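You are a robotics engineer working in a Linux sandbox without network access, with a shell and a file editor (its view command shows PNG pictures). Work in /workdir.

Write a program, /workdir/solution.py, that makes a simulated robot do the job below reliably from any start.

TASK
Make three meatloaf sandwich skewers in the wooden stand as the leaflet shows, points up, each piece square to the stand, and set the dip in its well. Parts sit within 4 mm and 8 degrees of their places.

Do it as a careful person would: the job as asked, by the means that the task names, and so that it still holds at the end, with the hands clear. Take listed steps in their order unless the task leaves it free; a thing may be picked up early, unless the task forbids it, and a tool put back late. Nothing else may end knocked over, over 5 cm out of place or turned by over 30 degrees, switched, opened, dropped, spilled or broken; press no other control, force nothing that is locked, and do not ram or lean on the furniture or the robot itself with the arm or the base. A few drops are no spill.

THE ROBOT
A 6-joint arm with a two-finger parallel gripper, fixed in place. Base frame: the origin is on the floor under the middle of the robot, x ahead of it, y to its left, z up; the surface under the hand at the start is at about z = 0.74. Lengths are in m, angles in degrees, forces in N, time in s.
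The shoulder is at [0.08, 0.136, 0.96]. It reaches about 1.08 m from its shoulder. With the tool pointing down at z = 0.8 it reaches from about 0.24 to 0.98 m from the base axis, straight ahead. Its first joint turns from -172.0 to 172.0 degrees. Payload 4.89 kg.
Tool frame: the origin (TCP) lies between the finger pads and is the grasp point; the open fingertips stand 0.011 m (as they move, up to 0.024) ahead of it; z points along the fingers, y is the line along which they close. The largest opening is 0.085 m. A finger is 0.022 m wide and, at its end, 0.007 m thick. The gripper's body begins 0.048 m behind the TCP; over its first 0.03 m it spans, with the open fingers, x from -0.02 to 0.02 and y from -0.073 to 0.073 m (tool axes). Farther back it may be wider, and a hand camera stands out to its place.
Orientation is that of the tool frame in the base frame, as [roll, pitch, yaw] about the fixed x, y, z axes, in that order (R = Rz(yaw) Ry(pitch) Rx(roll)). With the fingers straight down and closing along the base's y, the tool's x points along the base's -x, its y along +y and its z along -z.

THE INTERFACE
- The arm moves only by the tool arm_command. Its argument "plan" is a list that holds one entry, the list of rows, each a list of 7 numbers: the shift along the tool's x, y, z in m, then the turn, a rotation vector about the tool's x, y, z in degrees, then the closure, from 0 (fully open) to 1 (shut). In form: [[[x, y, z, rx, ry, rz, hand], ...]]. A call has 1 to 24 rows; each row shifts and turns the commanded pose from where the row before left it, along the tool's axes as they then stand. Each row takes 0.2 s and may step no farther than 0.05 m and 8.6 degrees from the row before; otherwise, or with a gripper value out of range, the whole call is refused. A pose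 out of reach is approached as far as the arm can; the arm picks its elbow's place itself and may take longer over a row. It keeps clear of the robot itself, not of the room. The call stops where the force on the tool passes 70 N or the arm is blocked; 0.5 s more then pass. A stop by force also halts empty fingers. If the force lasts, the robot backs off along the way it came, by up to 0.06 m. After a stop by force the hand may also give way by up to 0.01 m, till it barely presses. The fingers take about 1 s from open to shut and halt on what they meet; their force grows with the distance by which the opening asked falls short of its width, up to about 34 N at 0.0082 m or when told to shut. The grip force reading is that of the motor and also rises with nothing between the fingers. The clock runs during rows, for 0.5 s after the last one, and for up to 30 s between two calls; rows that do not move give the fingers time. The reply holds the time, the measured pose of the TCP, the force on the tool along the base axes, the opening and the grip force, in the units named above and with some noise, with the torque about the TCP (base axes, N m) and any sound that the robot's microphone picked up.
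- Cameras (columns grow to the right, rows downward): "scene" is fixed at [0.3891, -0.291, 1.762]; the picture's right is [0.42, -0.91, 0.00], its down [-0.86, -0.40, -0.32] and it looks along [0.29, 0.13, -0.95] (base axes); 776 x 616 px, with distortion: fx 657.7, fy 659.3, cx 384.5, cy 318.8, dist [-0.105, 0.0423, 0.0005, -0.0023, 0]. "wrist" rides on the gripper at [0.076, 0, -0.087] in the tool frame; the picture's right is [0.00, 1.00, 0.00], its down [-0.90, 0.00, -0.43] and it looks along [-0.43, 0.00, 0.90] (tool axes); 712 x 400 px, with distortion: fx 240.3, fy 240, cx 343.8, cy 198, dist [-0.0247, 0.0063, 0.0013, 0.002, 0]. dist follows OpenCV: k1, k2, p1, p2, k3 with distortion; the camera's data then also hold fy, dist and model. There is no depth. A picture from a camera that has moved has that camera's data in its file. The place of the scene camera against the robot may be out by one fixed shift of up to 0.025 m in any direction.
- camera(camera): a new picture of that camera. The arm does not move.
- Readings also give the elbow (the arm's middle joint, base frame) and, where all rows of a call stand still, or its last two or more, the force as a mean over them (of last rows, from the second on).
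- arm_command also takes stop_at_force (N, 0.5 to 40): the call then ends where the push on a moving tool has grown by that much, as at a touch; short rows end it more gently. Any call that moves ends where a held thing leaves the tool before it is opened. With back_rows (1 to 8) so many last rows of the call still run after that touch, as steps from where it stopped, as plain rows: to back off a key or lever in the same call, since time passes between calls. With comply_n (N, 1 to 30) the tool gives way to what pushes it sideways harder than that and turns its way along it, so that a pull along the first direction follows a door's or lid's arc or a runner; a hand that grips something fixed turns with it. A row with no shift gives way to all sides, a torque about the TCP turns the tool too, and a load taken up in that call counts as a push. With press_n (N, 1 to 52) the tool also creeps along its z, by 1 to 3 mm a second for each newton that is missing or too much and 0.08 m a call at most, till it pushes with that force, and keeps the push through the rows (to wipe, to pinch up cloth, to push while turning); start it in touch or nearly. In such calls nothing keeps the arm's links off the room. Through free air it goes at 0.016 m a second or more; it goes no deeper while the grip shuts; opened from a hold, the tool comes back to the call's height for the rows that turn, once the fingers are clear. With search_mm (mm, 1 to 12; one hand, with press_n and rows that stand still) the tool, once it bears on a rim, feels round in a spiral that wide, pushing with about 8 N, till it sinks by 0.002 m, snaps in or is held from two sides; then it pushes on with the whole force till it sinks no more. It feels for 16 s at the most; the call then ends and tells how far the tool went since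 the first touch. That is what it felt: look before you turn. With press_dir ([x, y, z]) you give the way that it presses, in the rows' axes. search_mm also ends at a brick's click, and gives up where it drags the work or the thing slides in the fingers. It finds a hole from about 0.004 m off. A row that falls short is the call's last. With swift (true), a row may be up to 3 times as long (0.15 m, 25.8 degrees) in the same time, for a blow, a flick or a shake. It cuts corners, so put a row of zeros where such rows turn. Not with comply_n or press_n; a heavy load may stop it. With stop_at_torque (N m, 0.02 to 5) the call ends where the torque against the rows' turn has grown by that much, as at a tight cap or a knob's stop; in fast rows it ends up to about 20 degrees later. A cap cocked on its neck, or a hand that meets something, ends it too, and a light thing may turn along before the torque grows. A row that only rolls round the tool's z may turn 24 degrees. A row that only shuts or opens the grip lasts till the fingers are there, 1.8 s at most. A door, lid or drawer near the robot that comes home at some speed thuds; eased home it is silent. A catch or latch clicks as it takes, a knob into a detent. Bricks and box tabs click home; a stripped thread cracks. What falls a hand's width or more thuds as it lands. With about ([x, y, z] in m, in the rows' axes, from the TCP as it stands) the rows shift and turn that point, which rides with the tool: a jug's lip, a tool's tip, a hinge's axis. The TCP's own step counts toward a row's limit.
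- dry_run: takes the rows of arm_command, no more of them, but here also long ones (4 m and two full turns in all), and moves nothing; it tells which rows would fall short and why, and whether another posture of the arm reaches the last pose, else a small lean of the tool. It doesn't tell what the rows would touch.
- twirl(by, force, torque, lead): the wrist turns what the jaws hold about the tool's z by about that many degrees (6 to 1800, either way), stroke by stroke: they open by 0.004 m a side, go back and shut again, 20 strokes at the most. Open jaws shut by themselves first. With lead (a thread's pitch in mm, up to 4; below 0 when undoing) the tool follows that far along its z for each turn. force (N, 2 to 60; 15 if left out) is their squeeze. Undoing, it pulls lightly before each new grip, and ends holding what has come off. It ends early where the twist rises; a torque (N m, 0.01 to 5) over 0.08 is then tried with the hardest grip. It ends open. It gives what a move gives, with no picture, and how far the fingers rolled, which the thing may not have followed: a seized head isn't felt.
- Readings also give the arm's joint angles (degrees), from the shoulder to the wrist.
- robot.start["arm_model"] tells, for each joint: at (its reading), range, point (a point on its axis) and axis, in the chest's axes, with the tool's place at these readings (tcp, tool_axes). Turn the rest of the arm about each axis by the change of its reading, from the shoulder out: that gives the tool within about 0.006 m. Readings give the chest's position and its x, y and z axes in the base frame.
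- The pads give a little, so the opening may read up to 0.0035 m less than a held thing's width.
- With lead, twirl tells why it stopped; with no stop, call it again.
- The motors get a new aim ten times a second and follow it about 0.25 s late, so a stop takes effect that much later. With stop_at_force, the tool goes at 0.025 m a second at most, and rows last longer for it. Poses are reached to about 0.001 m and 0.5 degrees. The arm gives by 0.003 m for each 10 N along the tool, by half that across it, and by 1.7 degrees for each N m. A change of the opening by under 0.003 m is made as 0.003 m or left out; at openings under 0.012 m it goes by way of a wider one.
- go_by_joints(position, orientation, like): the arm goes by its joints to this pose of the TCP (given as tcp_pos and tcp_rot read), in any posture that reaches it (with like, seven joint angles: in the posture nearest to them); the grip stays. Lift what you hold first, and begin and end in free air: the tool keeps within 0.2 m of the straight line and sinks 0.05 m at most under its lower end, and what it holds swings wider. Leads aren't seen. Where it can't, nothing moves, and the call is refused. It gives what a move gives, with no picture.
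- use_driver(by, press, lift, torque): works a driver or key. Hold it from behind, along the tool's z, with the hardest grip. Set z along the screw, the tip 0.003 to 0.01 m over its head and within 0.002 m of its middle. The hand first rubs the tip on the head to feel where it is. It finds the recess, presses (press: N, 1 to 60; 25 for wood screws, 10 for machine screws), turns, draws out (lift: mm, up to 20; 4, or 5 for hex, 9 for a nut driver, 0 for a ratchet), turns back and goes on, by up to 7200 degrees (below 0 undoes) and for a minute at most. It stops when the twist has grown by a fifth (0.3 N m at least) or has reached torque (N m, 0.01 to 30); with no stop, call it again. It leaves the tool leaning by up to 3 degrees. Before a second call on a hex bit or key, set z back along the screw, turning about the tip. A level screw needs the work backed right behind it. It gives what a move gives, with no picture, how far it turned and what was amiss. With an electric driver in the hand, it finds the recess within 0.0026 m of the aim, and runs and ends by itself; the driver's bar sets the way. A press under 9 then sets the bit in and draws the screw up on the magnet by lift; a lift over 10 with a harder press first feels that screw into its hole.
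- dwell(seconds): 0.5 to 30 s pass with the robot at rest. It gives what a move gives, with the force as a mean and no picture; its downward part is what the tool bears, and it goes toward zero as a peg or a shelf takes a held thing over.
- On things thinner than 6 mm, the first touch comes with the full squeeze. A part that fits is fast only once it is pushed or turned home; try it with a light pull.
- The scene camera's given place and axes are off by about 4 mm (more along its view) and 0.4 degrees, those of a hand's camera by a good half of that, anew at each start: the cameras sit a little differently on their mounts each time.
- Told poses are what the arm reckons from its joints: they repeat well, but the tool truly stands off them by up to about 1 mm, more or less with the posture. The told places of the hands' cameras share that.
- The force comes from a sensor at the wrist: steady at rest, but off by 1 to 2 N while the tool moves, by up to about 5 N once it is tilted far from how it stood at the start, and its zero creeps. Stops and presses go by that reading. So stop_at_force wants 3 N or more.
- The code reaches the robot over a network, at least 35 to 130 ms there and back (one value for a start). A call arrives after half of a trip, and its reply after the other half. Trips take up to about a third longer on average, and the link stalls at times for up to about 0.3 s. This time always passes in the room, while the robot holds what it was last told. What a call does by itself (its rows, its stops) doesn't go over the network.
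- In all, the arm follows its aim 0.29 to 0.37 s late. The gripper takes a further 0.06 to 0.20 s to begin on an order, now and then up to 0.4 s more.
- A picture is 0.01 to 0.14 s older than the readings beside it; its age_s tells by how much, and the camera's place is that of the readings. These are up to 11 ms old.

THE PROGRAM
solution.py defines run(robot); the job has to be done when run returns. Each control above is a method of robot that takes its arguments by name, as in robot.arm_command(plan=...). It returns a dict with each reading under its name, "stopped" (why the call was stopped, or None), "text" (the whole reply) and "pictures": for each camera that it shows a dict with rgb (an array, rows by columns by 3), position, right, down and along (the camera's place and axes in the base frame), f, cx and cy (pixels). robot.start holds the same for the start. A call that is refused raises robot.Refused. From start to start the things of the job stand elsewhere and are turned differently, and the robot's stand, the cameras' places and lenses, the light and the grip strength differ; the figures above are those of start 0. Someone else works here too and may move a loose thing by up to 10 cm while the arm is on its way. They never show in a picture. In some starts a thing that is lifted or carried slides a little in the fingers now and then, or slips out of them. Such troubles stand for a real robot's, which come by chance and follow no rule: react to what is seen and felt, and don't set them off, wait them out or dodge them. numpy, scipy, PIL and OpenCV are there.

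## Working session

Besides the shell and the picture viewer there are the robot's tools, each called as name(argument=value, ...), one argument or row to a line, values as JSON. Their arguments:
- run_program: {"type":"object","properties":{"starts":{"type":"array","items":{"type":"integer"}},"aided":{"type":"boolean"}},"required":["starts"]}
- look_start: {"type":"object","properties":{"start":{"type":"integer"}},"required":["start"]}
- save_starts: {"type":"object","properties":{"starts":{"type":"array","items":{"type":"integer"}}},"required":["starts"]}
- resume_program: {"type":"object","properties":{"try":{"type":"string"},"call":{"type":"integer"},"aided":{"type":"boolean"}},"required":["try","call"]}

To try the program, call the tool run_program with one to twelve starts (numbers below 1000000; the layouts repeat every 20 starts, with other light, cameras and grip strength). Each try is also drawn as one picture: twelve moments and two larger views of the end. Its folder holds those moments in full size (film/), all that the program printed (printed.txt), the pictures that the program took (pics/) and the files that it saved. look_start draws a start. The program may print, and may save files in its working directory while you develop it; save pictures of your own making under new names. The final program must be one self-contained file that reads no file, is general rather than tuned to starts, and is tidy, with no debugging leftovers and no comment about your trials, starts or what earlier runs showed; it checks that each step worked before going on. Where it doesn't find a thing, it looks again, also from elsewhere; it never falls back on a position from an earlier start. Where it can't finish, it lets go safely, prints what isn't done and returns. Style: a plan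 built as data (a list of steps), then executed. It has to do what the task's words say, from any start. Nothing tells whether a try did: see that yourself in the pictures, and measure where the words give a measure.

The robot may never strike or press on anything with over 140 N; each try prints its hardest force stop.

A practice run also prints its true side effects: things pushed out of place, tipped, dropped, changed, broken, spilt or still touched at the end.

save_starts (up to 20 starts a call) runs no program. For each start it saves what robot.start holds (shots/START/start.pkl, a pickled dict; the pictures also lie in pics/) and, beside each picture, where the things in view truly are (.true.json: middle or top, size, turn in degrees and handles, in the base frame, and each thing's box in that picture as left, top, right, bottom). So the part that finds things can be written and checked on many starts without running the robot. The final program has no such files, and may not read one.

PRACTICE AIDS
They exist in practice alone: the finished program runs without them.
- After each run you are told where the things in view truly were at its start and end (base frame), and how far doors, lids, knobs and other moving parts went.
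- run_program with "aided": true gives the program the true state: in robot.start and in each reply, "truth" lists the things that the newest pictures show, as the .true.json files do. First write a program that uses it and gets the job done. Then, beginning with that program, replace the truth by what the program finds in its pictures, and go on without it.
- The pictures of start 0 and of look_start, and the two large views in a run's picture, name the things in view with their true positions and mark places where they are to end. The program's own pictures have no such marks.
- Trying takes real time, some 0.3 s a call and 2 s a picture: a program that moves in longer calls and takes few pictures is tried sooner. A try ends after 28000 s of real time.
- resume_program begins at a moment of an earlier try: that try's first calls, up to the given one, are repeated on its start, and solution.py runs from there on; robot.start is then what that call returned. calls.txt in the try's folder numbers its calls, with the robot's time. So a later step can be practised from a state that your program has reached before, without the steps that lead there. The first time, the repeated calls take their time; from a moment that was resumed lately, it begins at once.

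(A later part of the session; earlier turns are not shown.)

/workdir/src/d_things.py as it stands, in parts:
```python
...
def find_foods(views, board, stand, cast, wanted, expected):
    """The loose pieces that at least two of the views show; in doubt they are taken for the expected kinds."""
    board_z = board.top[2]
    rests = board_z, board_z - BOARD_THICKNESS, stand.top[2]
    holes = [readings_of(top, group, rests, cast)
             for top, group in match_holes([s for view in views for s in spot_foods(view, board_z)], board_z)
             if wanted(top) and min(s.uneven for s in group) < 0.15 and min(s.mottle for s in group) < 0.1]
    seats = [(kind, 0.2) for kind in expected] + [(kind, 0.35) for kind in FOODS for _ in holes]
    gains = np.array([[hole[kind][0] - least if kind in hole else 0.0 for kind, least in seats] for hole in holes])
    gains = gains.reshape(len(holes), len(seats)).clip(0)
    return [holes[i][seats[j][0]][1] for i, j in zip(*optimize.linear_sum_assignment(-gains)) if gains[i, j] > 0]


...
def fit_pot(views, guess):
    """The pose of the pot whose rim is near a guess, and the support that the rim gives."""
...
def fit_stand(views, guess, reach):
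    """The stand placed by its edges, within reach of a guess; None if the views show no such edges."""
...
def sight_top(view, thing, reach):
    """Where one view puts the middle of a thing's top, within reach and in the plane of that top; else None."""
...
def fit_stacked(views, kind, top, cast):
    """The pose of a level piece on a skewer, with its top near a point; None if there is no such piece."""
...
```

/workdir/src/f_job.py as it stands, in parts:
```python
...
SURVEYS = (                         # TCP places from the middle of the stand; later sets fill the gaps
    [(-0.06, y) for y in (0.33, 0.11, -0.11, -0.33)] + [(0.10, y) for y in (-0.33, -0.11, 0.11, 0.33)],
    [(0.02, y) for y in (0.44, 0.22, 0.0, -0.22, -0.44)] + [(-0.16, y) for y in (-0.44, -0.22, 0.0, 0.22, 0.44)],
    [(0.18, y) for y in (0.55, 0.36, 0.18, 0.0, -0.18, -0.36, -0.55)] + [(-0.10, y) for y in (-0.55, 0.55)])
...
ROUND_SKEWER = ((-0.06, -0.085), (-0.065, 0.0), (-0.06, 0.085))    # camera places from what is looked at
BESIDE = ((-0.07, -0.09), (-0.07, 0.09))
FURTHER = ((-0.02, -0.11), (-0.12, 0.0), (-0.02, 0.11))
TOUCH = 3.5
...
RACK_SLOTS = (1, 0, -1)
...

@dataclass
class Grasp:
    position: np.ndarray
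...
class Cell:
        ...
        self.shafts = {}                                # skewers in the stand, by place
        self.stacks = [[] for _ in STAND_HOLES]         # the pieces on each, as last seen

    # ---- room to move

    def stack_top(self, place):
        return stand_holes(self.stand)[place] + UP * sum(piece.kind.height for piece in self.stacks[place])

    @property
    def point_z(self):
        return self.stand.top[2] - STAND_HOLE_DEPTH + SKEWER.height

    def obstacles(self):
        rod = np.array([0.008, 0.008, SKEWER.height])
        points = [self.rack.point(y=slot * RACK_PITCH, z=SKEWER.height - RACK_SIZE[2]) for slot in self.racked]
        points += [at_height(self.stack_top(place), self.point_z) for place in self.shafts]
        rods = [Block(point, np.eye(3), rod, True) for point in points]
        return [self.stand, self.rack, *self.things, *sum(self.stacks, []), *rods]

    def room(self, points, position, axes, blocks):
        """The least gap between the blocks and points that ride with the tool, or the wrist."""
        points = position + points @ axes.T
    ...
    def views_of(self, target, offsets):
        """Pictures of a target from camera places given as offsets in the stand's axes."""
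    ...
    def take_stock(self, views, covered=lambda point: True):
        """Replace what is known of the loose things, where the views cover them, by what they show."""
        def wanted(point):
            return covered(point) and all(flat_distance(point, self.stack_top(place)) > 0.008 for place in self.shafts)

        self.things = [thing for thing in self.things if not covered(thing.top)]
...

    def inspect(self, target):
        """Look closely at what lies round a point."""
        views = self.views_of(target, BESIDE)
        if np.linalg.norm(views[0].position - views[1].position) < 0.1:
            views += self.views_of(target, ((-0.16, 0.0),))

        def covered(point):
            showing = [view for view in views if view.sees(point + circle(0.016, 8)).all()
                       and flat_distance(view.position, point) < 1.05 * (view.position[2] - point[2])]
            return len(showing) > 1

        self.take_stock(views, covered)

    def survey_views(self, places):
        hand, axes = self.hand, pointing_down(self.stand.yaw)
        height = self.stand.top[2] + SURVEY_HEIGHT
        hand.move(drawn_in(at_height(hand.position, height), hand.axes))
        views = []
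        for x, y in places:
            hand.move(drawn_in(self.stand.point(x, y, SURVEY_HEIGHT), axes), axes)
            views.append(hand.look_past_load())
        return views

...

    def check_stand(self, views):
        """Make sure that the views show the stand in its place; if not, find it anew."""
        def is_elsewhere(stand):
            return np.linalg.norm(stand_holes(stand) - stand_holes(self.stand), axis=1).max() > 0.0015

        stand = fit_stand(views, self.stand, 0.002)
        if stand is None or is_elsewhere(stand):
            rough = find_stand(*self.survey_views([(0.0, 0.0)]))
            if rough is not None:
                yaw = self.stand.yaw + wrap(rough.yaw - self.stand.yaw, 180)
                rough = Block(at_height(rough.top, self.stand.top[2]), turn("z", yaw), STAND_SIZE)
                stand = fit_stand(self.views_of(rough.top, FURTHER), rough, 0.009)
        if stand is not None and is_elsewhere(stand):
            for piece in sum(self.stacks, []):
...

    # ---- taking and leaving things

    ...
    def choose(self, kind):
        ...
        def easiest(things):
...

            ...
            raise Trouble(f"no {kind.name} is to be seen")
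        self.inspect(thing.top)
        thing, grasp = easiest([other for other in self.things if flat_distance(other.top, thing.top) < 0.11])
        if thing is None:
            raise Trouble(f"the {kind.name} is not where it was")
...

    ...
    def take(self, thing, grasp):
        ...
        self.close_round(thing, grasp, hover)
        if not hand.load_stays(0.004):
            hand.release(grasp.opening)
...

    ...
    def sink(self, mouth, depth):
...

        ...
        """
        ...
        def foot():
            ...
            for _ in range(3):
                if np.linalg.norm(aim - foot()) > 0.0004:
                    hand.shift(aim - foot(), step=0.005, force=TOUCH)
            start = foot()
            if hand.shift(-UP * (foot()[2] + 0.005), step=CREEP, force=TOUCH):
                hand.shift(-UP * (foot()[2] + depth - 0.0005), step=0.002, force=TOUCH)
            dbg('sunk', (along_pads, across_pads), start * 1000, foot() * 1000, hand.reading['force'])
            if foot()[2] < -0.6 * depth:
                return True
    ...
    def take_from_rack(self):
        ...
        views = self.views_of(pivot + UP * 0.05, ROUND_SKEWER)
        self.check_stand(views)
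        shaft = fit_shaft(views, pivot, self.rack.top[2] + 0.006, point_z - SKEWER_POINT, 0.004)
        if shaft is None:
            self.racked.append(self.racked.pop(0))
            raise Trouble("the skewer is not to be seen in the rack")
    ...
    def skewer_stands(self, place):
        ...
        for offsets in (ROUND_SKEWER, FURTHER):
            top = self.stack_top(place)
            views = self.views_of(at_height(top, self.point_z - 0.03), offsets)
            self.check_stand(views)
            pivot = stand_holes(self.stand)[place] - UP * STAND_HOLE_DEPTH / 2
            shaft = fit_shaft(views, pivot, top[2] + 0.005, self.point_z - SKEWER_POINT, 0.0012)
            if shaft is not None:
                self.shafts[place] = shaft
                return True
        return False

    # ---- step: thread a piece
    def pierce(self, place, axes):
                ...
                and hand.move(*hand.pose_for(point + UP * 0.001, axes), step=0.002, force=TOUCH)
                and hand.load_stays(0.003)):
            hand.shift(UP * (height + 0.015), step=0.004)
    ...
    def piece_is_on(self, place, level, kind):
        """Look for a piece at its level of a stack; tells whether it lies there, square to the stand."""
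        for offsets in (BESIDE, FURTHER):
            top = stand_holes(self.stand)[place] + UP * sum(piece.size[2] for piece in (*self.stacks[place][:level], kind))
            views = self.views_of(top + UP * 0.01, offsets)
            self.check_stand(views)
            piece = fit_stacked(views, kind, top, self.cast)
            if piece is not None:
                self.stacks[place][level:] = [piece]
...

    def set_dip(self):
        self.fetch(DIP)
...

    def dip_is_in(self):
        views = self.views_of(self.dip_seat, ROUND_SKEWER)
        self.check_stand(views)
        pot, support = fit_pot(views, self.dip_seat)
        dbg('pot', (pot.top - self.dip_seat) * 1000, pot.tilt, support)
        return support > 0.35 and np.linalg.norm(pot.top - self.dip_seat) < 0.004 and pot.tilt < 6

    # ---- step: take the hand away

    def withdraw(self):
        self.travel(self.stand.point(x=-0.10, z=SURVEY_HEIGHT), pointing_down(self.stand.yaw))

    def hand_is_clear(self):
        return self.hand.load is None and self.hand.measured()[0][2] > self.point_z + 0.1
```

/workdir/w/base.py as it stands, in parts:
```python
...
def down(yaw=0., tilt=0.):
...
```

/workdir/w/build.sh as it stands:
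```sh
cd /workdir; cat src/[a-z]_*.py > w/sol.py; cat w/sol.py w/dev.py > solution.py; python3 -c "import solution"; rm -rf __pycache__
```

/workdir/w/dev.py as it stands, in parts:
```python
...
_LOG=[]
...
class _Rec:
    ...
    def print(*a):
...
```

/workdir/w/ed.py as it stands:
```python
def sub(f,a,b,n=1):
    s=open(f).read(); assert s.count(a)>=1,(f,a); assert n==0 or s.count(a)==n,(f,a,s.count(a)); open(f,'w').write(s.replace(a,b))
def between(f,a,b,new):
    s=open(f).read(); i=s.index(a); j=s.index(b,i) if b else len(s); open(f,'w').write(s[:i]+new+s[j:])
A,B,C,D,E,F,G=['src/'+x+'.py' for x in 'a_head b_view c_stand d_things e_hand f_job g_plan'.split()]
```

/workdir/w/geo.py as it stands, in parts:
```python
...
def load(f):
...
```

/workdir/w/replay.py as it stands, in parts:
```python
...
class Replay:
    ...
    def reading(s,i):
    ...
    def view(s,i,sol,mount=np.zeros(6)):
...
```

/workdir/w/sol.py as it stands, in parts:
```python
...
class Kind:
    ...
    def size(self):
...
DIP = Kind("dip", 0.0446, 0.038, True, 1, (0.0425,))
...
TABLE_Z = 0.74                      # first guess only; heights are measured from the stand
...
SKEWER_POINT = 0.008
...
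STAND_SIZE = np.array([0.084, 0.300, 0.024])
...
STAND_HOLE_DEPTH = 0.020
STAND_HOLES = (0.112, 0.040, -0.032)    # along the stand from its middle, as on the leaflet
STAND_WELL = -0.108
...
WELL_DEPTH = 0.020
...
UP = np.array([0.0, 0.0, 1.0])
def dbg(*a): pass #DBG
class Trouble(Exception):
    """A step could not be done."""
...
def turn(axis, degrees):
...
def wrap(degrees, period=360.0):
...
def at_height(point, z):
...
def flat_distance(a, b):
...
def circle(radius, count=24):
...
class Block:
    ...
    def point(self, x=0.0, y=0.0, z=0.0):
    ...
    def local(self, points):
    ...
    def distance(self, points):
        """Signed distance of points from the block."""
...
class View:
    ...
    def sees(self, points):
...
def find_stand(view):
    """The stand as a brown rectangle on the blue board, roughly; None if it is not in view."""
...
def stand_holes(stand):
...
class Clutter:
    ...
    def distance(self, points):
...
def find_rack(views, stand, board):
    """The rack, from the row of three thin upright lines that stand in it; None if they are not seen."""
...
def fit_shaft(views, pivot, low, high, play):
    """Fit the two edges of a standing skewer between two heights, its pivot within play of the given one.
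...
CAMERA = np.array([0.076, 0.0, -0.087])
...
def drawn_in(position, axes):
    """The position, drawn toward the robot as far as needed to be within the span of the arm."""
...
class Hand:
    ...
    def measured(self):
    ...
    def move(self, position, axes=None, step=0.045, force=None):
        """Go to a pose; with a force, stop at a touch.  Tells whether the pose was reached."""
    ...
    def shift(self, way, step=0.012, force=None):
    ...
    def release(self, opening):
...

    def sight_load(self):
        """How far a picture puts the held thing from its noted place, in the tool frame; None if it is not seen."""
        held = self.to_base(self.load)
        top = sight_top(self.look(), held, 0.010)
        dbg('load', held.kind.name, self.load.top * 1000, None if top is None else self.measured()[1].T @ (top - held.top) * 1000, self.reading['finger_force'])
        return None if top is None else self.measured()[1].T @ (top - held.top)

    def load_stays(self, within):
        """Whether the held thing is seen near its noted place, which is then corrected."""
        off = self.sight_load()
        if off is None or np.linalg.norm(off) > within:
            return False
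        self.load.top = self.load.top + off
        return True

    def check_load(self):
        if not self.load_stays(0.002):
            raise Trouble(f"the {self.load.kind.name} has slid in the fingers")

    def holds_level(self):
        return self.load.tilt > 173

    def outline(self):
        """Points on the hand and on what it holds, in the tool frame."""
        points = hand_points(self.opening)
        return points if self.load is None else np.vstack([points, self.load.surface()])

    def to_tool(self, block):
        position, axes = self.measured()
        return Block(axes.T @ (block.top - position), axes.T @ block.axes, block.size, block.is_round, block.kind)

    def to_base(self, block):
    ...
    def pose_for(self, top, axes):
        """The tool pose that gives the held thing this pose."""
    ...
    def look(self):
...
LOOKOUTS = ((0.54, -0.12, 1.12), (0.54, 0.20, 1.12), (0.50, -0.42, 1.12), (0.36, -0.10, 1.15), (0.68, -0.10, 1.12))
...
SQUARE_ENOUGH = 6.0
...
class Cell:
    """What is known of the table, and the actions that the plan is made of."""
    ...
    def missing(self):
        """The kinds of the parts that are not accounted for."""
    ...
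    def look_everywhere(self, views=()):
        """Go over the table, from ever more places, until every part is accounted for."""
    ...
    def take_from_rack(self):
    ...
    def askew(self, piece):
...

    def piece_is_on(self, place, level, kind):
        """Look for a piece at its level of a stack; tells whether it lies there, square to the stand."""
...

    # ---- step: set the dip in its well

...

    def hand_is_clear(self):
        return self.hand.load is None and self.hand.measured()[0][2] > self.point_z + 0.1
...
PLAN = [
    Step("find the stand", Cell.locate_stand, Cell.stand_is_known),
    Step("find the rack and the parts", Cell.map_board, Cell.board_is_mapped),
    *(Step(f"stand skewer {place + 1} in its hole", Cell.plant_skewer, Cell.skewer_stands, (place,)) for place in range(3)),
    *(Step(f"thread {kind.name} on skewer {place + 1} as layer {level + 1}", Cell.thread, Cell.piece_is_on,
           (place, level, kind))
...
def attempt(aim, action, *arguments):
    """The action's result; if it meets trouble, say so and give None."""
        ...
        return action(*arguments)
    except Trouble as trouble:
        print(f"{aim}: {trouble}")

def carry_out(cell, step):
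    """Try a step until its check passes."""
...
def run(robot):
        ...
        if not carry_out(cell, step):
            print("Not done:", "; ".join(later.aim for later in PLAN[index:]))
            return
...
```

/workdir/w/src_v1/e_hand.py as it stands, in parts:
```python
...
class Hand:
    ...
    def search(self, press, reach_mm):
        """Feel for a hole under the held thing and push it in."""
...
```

```bash
cd /workdir && python3 - <<'E'
import sys; sys.path.insert(0,'w')
from ed import *
sub(D,"and min(s.mottle for s in group) < 0.1]","and np.median([s.mottle for s in group]) < 0.1]")
# ---- slides
between(E,'    def sight_load(self):','    def holds_level','''    def sight_load(self):
        """How far a picture puts the held thing from its noted place, in the tool frame; None if it is not seen."""
        held = self.to_base(self.load)
        top = sight_top(self.look(), held, 0.010)
        dbg('load', held.kind.name, self.load.top * 1000, None if top is None else self.measured()[1].T @ (top - held.top) * 1000, self.reading['finger_force'])
        return None if top is None else self.measured()[1].T @ (top - held.top)

    def sees_load(self):
        """Whether the thing just gripped is seen near its noted place, which is then corrected."""
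        off = self.sight_load()
        if off is None or np.linalg.norm(off) > 0.004:
            return False
        self.load.top = self.load.top + off
        return True

    def load_stays(self):
        """Whether the held thing is still between the pads.  One that seems nearer to the camera has slid down."""
        off = self.sight_load()
        if off is None or abs(off[1]) > 0.002 or not -0.0025 < off[0] < 0.007:
            return False
        if off[0] > 0.0015:
            sight = self.load.top + off - CAMERA
            off = off - sight * off[0] / sight[0]
        self.load.top = self.load.top + off
        return True

    def check_load(self):
        if not self.load_stays():
            raise Trouble(f"the {self.load.kind.name} has shifted in the fingers")

''')
sub(F,'if not hand.load_stays(0.004):','if not hand.sees_load():')
sub(F,'and hand.load_stays(0.003)):','and hand.load_stays()):')
# ---- stock
sub(F,'''            return covered(point) and all(flat_distance(point, self.stack_top(place)) > 0.008 for place in self.shafts)
''','''            core = point - UP * 0.005 + circle(0.012, 8)
            return (covered(point) and all(flat_distance(point, self.stack_top(place)) > 0.008 for place in self.shafts)
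                    and all(block.distance(core).min() > -0.002 for block in (self.stand, *self.stacked)))
''')
sub(F,'sum(self.stacks, [])','self.stacked',0)
sub(F,'''    @property
    def point_z(self):''','''    @property
    def stacked(self):
        return [piece for stack in self.stacks for piece in stack]

    @property
    def point_z(self):''')
between(F,'    def inspect(self, target):','    def survey_views','''    def inspect(self, thing):
        """Look closely at a thing and at what lies round it, from more sides if it does not show at once."""
        def covered(point):
            showing = [view for view in views if view.sees(point + circle(0.016, 8)).all()
                       and flat_distance(view.position, point) < 1.05 * (view.position[2] - point[2])]
            return len(showing) > 1

        views = []
        facing = 0.15 * self.stand.axes[:, :2].T @ thing.axes[:, 2]
        for offsets in (BESIDE, FURTHER):
            views += self.views_of(thing.top, offsets + facing)
            self.take_stock(views, covered)
            found = [other for other in self.things if other.kind is thing.kind and flat_distance(other.top, thing.top) < 0.11]
            if found and thing not in found and np.linalg.norm(views[0].position - views[-1].position) > 0.1:
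                break
        return [other for other in found if other is not thing]

''')
sub(F,'''        self.inspect(thing.top)
        thing, grasp = easiest([other for other in self.things if flat_distance(other.top, thing.top) < 0.11])
''','''        thing, grasp = easiest(self.inspect(thing))
''')
sub(A,'''@dataclass
class Block:''','''@dataclass(eq=False)
class Block:''')
# ---- the stand
between(F,'    def check_stand(self, views):','    # ---- taking and leaving','''    def is_stand_moved(self, stand):
        return np.linalg.norm(stand_holes(stand) - stand_holes(self.stand), axis=1).max() > 0.0015

    def shows_stand(self, views):
        """Whether views show the stand in its known place."""
        stand = fit_stand(views, self.stand, 0.002)
        return stand is not None and not self.is_stand_moved(stand)

    def refind_stand(self):
        """Find the stand anew; if it has been moved, so have the pieces on it."""
        rough = find_stand(*self.survey_views([(0.0, 0.0)]))
        if rough is not None:
            yaw = self.stand.yaw + wrap(rough.yaw - self.stand.yaw, 180)
            rough = Block(at_height(rough.top, self.stand.top[2]), turn("z", yaw), STAND_SIZE)
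            stand = fit_stand(self.views_of(rough.top, FURTHER), rough, 0.009)
            if stand is not None and self.is_stand_moved(stand):
                dbg('stand moved', self.stand.local(stand.top) * 1000, stand.yaw - self.stand.yaw)
                for piece in self.stacked:
                    piece.top, piece.axes = stand.point(*self.stand.local(piece.top)), stand.axes @ self.stand.axes.T @ piece.axes
                self.stand = stand

    def views_on_stand(self, spot, offsets):
        """Pictures of a spot given in the stand's axes, after making sure of where the stand is."""
        stand = self.stand
        views = self.views_of(stand.point(*spot), offsets)
        if not self.shows_stand(views):
            self.refind_stand()
        return views if self.stand is stand else self.views_of(self.stand.point(*spot), offsets)

''')
sub(F,'''        self.check_stand(views)
        shaft = fit_shaft(views, pivot, self.rack.top[2] + 0.006, point_z - SKEWER_POINT, 0.004)
        if shaft is None:
''','''        if not self.shows_stand(views):
            self.refind_stand()
        shaft = fit_shaft(views, pivot, self.rack.top[2] + 0.006, point_z - SKEWER_POINT, 0.004)
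        if shaft is None:
            if len(self.racked) == len(RACK_SLOTS):
                self.rack = find_rack(views + self.survey_views(SURVEYS[0]), self.stand, self.board) or self.rack
''')
sub(F,'''            top = self.stack_top(place)
            views = self.views_of(at_height(top, self.point_z - 0.03), offsets)
            self.check_stand(views)
            pivot = stand_holes(self.stand)[place] - UP * STAND_HOLE_DEPTH / 2
            shaft = fit_shaft(views, pivot, top[2] + 0.005, self.point_z - SKEWER_POINT, 0.0012)
            if shaft is not None:
                self.shafts[place] = shaft
                return True
        return False
''','''            views = self.views_on_stand((0.0, STAND_HOLES[place], 0.055), offsets)
            pivot = self.stand.point(y=STAND_HOLES[place], z=-STAND_HOLE_DEPTH / 2)
            shaft = fit_shaft(views, pivot, self.stack_top(place)[2] + 0.005, self.point_z - SKEWER_POINT, 0.0012)
            if shaft is not None:
                self.shafts[place] = shaft
                return True
            if offsets is ROUND_SKEWER:
                self.refind_stand()
        return False
''')
sub(F,'''        for offsets in (BESIDE, FURTHER):
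            top = stand_holes(self.stand)[place] + UP * sum(piece.size[2] for piece in (*self.stacks[place][:level], kind))
            views = self.views_of(top + UP * 0.01, offsets)
            self.check_stand(views)
            piece = fit_stacked(views, kind, top, self.cast)
''','''        spot = 0.0, STAND_HOLES[place], sum(piece.size[2] for piece in (*self.stacks[place][:level], kind))
        for offsets in (BESIDE, FURTHER):
            views = self.views_on_stand(spot, offsets)
            piece = fit_stacked(views, kind, self.stand.point(*spot), self.cast)
''')
between(F,'''    @property
    def dip_seat''','    def set_dip','')
between(F,'    def dip_is_in','    # ---- step: take the hand','''    def dip_is_in(self):
        spot = 0.0, STAND_WELL, DIP.height - WELL_DEPTH
        for offsets in (ROUND_SKEWER, FURTHER):
            views = self.views_on_stand(spot, offsets)
            pot, support = fit_pot(views, self.stand.point(*spot))
            dbg('pot', (pot.top - self.stand.point(*spot)) * 1000, pot.tilt, support)
            if support > 0.35 and np.linalg.norm(pot.top - self.stand.point(*spot)) < 0.004 and pot.tilt < 6:
                return True
            if offsets is ROUND_SKEWER:
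                self.refind_stand()
        return False

''')
# ---- sink
sub(F,'''                if np.linalg.norm(aim - foot()) > 0.0004:
                    hand.shift(aim - foot(), step=0.005, force=TOUCH)
            start = foot()
''','''                if np.linalg.norm(aim - foot()) > 0.0004 and not hand.shift(aim - foot(), step=0.004, force=TOUCH):
                    hand.load.top = hand.load.top - hand.axes.T @ UP * foot()[2]       # it hangs lower than was noted
                    hand.shift(UP * 0.003, step=0.004)
            start = foot() #DBG
''')
sub(F,'if foot()[2] < -0.6 * depth:','if foot()[2] < -0.35 * depth:')
E
sh w/build.sh; sed -n '/def thread/,/def askew/p' src/f_job.py
```

```text
    def thread(self, place, level, kind):
        hand = self.hand
        if len(self.stacks[place]) > level:
            return self.square_up(self.stacks[place][level])
        if not self.skewer_stands(place):
            raise Trouble("the skewer is not to be seen")
        self.fetch(kind)
        top = self.stack_top(place) + UP * kind.height
        axes = self.roomiest(top + UP * 0.01, (90, -90))
        self.pierce(place, axes)
        position, _ = hand.pose_for(top + UP * 0.0008, axes)
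        position[2] = max(position[2], self.point_z - PALM + 0.002)
        hand.load = None                                    # the skewer keeps it from here on
        self.stacks[place].append(Block.of(kind, top, axes))
        if hand.move(position + UP * 0.004, step=0.004, force=TOUCH):
            hand.move(position, step=CREEP, force=TOUCH)
        dbg('release', (hand.measured()[0] - position) * 1000, hand.reading['force'])
        hand.set_opening(kind.width + 0.008)
        hand.shift(UP * (self.point_z + 0.035 - hand.position[2]), step=0.02)

    def askew(self, piece):
```

```bash
cd /workdir && python3 - <<'E'
import sys; sys.path.insert(0,'w')
from ed import *
between(F,'    def piece_is_on','    # ---- step: set the dip','''    def is_accounted_for(self, kind):
        """Whether all things of a kind are known to be somewhere, if need be after a search."""
        if kind in self.missing():
            self.look_everywhere()
        return kind not in self.missing()

    def piece_is_on(self, place, level, kind):
        """Look for a piece at its level of a stack; tells whether it lies there, square to the stand."""
        stack = self.stacks[place]
        if len(stack) == level and self.is_accounted_for(kind):
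            return False
        spot = 0.0, STAND_HOLES[place], sum(piece.size[2] for piece in (*stack[:level], kind))
        for offsets in (BESIDE, FURTHER):
            views = self.views_on_stand(spot, offsets)
            piece = fit_stacked(views, kind, self.stand.point(*spot), self.cast)
            if piece is not None:
                stack[level:] = [piece]
                return abs(self.askew(piece)) < SQUARE_ENOUGH
        if len(stack) > level:
            piece = stack.pop()
            if not self.is_accounted_for(kind):
                stack.append(piece)
        return False

''')
sub(F,'''    def hand_is_clear(self):''','''    def let_go(self):
        """Set down what is still held, just where it is, and raise the hand."""
        hand = self.hand
        if hand.load is not None:
            hand.shift(UP * (TABLE_Z - hand.position[2]), step=0.003, force=TOUCH)
            hand.release(hand.opening + 0.014)
        hand.move(drawn_in(at_height(hand.position, LOOKOUTS[0][2]), hand.axes))

    def hand_is_clear(self):''')
sub(G,'''            print("Not done:"''','''            attempt("let go", cell.let_go)
            print("Not done:"''')
sub(G,'''    except Trouble as trouble:
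''','''    except (Trouble, ValueError, LookupError) as trouble:
        if not isinstance(trouble, Trouble): print(_tb.format_exc()) #DBG
''')
E
sh w/build.sh
cat > w/exp3.py <<'E'

def run(robot):
    cell=Cell(robot); hand=cell.hand
    for s in PLAN[:2]: carry_out(cell,s)
    rng=np.random.default_rng(int(abs(robot.start['tcp_pos'][1])*1e6+robot.start['tcp_pos'][0]*1e5))
    for place in range(3):
        cell.take_from_rack()
        hole=stand_holes(cell.stand)[place]
        goal=hand.pose_for(hole+UP*(.105+.018),cell.stand.axes)[0]; f=rng.uniform(0,.85)
        hand.move(at_height(hand.position,goal[2])); p0=hand.position.copy()
        hand.move(p0+f*(goal-p0)+1e-4); hand.load=None; hand.opening=.012
        hand.move(goal,step=.02)
        hand.shift(UP*.06); robot.dwell(seconds=4)
        dbg('SURVEY',place,f); cell.survey_views(SURVEYS[0])
        T={tuple(t['centre']):t for l in _LOG[-17:] for t in l[2].get('truth',[]) if 'steel' in t['name']}.values()
        print(place,round(f,2),[(t['centre'],t['yaw'],t.get('tilt')) for t in T if t['centre'][2]<.8])
    for t in T:
        if t['centre'][2]<.8:
            dbg('CLOSE',t); cell.views_of(np.array(t['centre']),BESIDE); cell.views_of(np.array(t['centre']),FURTHER)
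E
cat w/sol.py w/exp3.py w/dev.py > solution.py
```

```text
(no output)
```

run_program(
  starts=[41,42,47,50],
  aided=true,
)

```text
start 41: the program ran to its end; ended at 265 s after 177 calls; force stops 0; side effects: none; picture: runs/016_start41/film.png
truly, at the start (base frame, m): dip pot middle [0.527, -0.193, 0.771], turned 61.0 degrees; toast square middle [0.761, 0.02, 0.759], turned 96.0 degrees; toast square middle [0.552, 0.237, 0.759], turned 91.0 degrees; steel skewer middle [0.76, -0.031, 0.804], turned -90.0 degrees; meatloaf square middle [0.496, -0.352, 0.76], turned 91.0 degrees; tomato slice middle [0.683, -0.413, 0.757], turned 7.0 degrees; toast square middle [0.549, 0.036, 0.759], turned -150.0 degrees; toast square middle [0.639, 0.256, 0.756], turned 152.0 degrees; steel skewer middle [0.76, -0.076, 0.804], turned -90.0 degrees; meatloaf square middle [0.79, -0.487, 0.748], turned -8.0 degrees; cheese square middle [0.598, -0.503, 0.745], turned -85.0 degrees; toast square middle [0.807, 0.159, 0.757], turned 132.0 degrees; toast square middle [0.728, 0.221, 0.759], turned 155.0 degrees; steel skewer middle [0.76, -0.121, 0.804], turned -90.0 degrees; meatloaf square middle [0.784, -0.378, 0.76], turned 145.0 degrees; cucumber slice middle [0.51, -0.459, 0.755], turned -114.0 degrees
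truly, at the end (base frame, m): dip pot middle [0.527, -0.193, 0.771], turned 61.0 degrees; toast square middle [0.761, 0.02, 0.759], turned 95.0 degrees; toast square middle [0.552, 0.237, 0.759], turned 91.0 degrees; steel skewer middle [0.733, 0.041, 0.754], turned 5.0 degrees; meatloaf square middle [0.496, -0.352, 0.76], turned 91.0 degrees; tomato slice middle [0.683, -0.413, 0.757], turned 7.0 degrees; toast square middle [0.549, 0.036, 0.759], turned -150.0 degrees; toast square middle [0.639, 0.256, 0.756], turned 152.0 degrees; steel skewer middle [0.702, -0.065, 0.778], turned -29.0 degrees; meatloaf square middle [0.79, -0.487, 0.748], turned -8.0 degrees; cheese square middle [0.598, -0.503, 0.745], turned -85.0 degrees; toast square middle [0.807, 0.159, 0.757], turned 132.0 degrees; toast square middle [0.728, 0.221, 0.759], turned 155.0 degrees; steel skewer middle [0.646, -0.162, 0.778], turned 105.0 degrees; meatloaf square middle [0.784, -0.378, 0.76], turned 145.0 degrees; cucumber slice middle [0.51, -0.459, 0.755], turned -114.0 degrees
74 0 0.33 [([0.733, 0.041, 0.754], 5.0, 90)]
110 1 0.32 [([0.733, 0.041, 0.754], 5.0, 90), ([0.702, -0.065, 0.778], -29.0, 61)]
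146 2 0.64 [([0.733, 0.041, 0.754], 5.0, 90), ([0.702, -0.065, 0.778], -29.0, 61), ([0.646, -0.162, 0.778], 105.0, 90)]

start 42: the program ran to its end; ended at 255 s after 177 calls; force stops 0; side effects: none; picture: runs/016_start42/film.png
truly, at the start (base frame, m): dip pot middle [0.546, -0.591, 0.759], turned 45.0 degrees; toast square middle [0.557, 0.005, 0.759], turned 98.0 degrees; toast square middle [0.503, -0.121, 0.759], turned -21.0 degrees; steel skewer middle [0.71, -0.131, 0.804], turned -90.0 degrees; meatloaf square middle [0.515, -0.319, 0.76], turned 112.0 degrees; tomato slice middle [0.641, -0.655, 0.745], turned -159.0 degrees; toast square middle [0.67, 0.026, 0.759], turned 107.0 degrees; toast square middle [0.582, 0.071, 0.759], turned 100.0 degrees; steel skewer middle [0.71, -0.176, 0.804], turned -90.0 degrees; meatloaf square middle [0.588, -0.448, 0.76], turned 26.0 degrees; cheese square middle [0.744, -0.513, 0.757], turned -84.0 degrees; toast square middle [0.492, 0.087, 0.759], turned 6.0 degrees; toast square middle [0.636, 0.148, 0.758], turned -112.0 degrees; steel skewer middle [0.71, -0.221, 0.804], turned -90.0 degrees; meatloaf square middle [0.446, -0.515, 0.76], turned -56.0 degrees; cucumber slice middle [0.534, -0.522, 0.757], turned -175.0 degrees
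truly, at the end (base frame, m): dip pot middle [0.546, -0.591, 0.759], turned 45.0 degrees; toast square middle [0.557, 0.005, 0.759], turned 98.0 degrees; toast square middle [0.503, -0.121, 0.759], turned -21.0 degrees; steel skewer middle [0.597, -0.107, 0.778], turned 86.0 degrees; meatloaf square middle [0.515, -0.319, 0.76], turned 112.0 degrees; tomato slice middle [0.641, -0.655, 0.745], turned -159.0 degrees; toast square middle [0.67, 0.026, 0.759], turned 107.0 degrees; toast square middle [0.582, 0.071, 0.759], turned 100.0 degrees; steel skewer middle [0.648, -0.171, 0.778], turned -89.0 degrees; meatloaf square middle [0.588, -0.448, 0.76], turned 26.0 degrees; cheese square middle [0.744, -0.513, 0.757], turned -84.0 degrees; toast square middle [0.492, 0.087, 0.759], turned 6.0 degrees; toast square middle [0.636, 0.148, 0.758], turned -112.0 degrees; steel skewer middle [0.605, -0.195, 0.778], turned -132.0 degrees; meatloaf square middle [0.446, -0.515, 0.76], turned -56.0 degrees; cucumber slice middle [0.534, -0.522, 0.757], turned -175.0 degrees
74 0 0.55 [([0.597, -0.107, 0.778], 86.0, 90)]
110 1 0.19 [([0.597, -0.107, 0.778], 86.0, 90), ([0.648, -0.171, 0.778], -89.0, 90)]
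146 2 0.64 [([0.597, -0.107, 0.778], 86.0, 90), ([0.648, -0.171, 0.778], -89.0, 90), ([0.605, -0.195, 0.778], -132.0, 90)]

start 47: the program ran to its end; ended at 239 s after 167 calls; force stops 0; side effects: none; picture: runs/016_start47/film.png
truly, at the start (base frame, m): dip pot middle [0.595, -0.354, 0.771], turned -91.0 degrees; toast square middle [0.601, 0.069, 0.759], turned 66.0 degrees; toast square middle [0.618, 0.256, 0.759], turned 75.0 degrees; steel skewer middle [0.81, 0.019, 0.804], turned -90.0 degrees; meatloaf square middle [0.826, -0.156, 0.76], turned 48.0 degrees; tomato slice middle [0.618, -0.165, 0.757], turned 91.0 degrees; toast square middle [0.633, 0.143, 0.759], turned -16.0 degrees; toast square middle [0.841, 0.286, 0.759], turned 69.0 degrees; steel skewer middle [0.81, -0.026, 0.804], turned -90.0 degrees; meatloaf square middle [0.586, -0.099, 0.76], turned -15.0 degrees; cheese square middle [0.674, -0.267, 0.757], turned -19.0 degrees; toast square middle [0.761, 0.203, 0.759], turned -164.0 degrees; toast square middle [0.821, 0.098, 0.759], turned -165.0 degrees; steel skewer middle [0.81, -0.071, 0.804], turned -90.0 degrees; meatloaf square middle [0.823, -0.314, 0.76], turned -15.0 degrees; cucumber slice middle [0.725, -0.455, 0.745], turned 94.0 degrees
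truly, at the end (base frame, m): dip pot middle [0.595, -0.354, 0.771], turned -91.0 degrees; toast square middle [0.601, 0.069, 0.759], turned 66.0 degrees; toast square middle [0.618, 0.256, 0.759], turned 75.0 degrees; steel skewer middle [0.685, 0.06, 0.778], turned 71.0 degrees; meatloaf square middle [0.826, -0.156, 0.76], turned 48.0 degrees; toast square middle [0.633, 0.143, 0.759], turned -16.0 degrees; toast square middle [0.841, 0.286, 0.759], turned 69.0 degrees; steel skewer middle [0.793, -0.023, 0.815], turned -77.0 degrees; cheese square middle [0.674, -0.267, 0.757], turned -19.0 degrees; toast square middle [0.761, 0.203, 0.759], turned -164.0 degrees; toast square middle [0.821, 0.098, 0.759], turned -165.0 degrees; steel skewer middle [0.752, -0.083, 0.778], turned -91.0 degrees; meatloaf square middle [0.823, -0.314, 0.76], turned -15.0 degrees; cucumber slice middle [0.725, -0.455, 0.745], turned 94.0 degrees; skewer stand middle [0.71, -0.055, 0.764], turned -90.0 degrees; blue board middle [0.695, -0.055, 0.756], turned -90.0 degrees
74 0 0.64 [([0.685, 0.06, 0.778], 71.0, 90)]
110 1 0.24 [([0.685, 0.06, 0.778], 71.0, 90)]
146 2 0.29 [([0.685, 0.06, 0.778], 71.0, 90), ([0.752, -0.083, 0.778], -91.0, 61)]

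start 50: the program ran to its end; ended at 263 s after 177 calls; force stops 0; side effects: none; picture: runs/016_start50/film.png
truly, at the start (base frame, m): dip pot middle [0.657, -0.438, 0.771], turned -91.0 degrees; toast square middle [0.511, -0.039, 0.759], turned -98.0 degrees; toast square middle [0.53, 0.117, 0.759], turned 173.0 degrees; steel skewer middle [0.71, -0.132, 0.804], turned -90.0 degrees; meatloaf square middle [0.594, -0.591, 0.748], turned -176.0 degrees; tomato slice middle [0.716, -0.308, 0.757], turned 173.0 degrees; toast square middle [0.495, 0.033, 0.759], turned 78.0 degrees; toast square middle [0.595, 0.095, 0.759], turned -85.0 degrees; steel skewer middle [0.71, -0.177, 0.804], turned -90.0 degrees; meatloaf square middle [0.584, -0.398, 0.76], turned -94.0 degrees; cheese square middle [0.465, -0.281, 0.757], turned 83.0 degrees; toast square middle [0.699, 0.022, 0.759], turned -61.0 degrees; toast square middle [0.667, 0.121, 0.759], turned -118.0 degrees; steel skewer middle [0.71, -0.222, 0.804], turned -90.0 degrees; meatloaf square middle [0.727, -0.385, 0.76], turned 163.0 degrees; cucumber slice middle [0.454, -0.631, 0.745], turned -34.0 degrees
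truly, at the end (base frame, m): dip pot middle [0.657, -0.438, 0.771], turned -91.0 degrees; toast square middle [0.511, -0.039, 0.759], turned -98.0 degrees; toast square middle [0.53, 0.117, 0.759], turned 173.0 degrees; steel skewer middle [0.553, -0.094, 0.772], turned -119.0 degrees; meatloaf square middle [0.594, -0.591, 0.748], turned -176.0 degrees; tomato slice middle [0.716, -0.308, 0.757], turned 173.0 degrees; toast square middle [0.495, 0.033, 0.759], turned 78.0 degrees; toast square middle [0.595, 0.095, 0.759], turned -85.0 degrees; steel skewer middle [0.716, -0.175, 0.774], turned -98.0 degrees; meatloaf square middle [0.584, -0.398, 0.76], turned -94.0 degrees; cheese square middle [0.465, -0.281, 0.757], turned 83.0 degrees; toast square middle [0.699, 0.022, 0.759], turned -61.0 degrees; toast square middle [0.667, 0.121, 0.759], turned -118.0 degrees; steel skewer middle [0.707, -0.203, 0.774], turned -77.0 degrees; meatloaf square middle [0.727, -0.385, 0.76], turned 163.0 degrees; cucumber slice middle [0.454, -0.631, 0.745], turned -34.0 degrees
74 0 0.73 [([0.553, -0.094, 0.772], -119.0, 112)]
110 1 0.54 [([0.553, -0.094, 0.772], -119.0, 112), ([0.715, -0.175, 0.774], -97.0, 90)]
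146 2 0.24 [([0.553, -0.094, 0.772], -119.0, 112), ([0.716, -0.175, 0.774], -98.0, 90), ([0.707, -0.203, 0.774], -77.0, 90)]
```

```bash
cd /workdir && cat > w/t1.py <<'E'
import sys; sys.path.insert(0,'w')
from t_pairs import *
rows=[]
for r in sorted(glob.glob('runs/016*')):
    R=Replay(r); c=[int(m[1]) for m in re.finditer(r'\. (\d+) CLOSE',open(r+'/full.txt').read())]
    cams=[i for i in sorted(R.file) if i>c[1]]
    rows.append(np.hstack([cv2.resize(cv2.imread(R.file[i])[40:300,130:580],None,fx=1.5,fy=1.5,interpolation=cv2.INTER_CUBIC) for i in cams[:2]]))
cv2.imwrite('w/a.png',np.vstack(rows))
E
python3 w/t1.py
```

```text
(no output)
```

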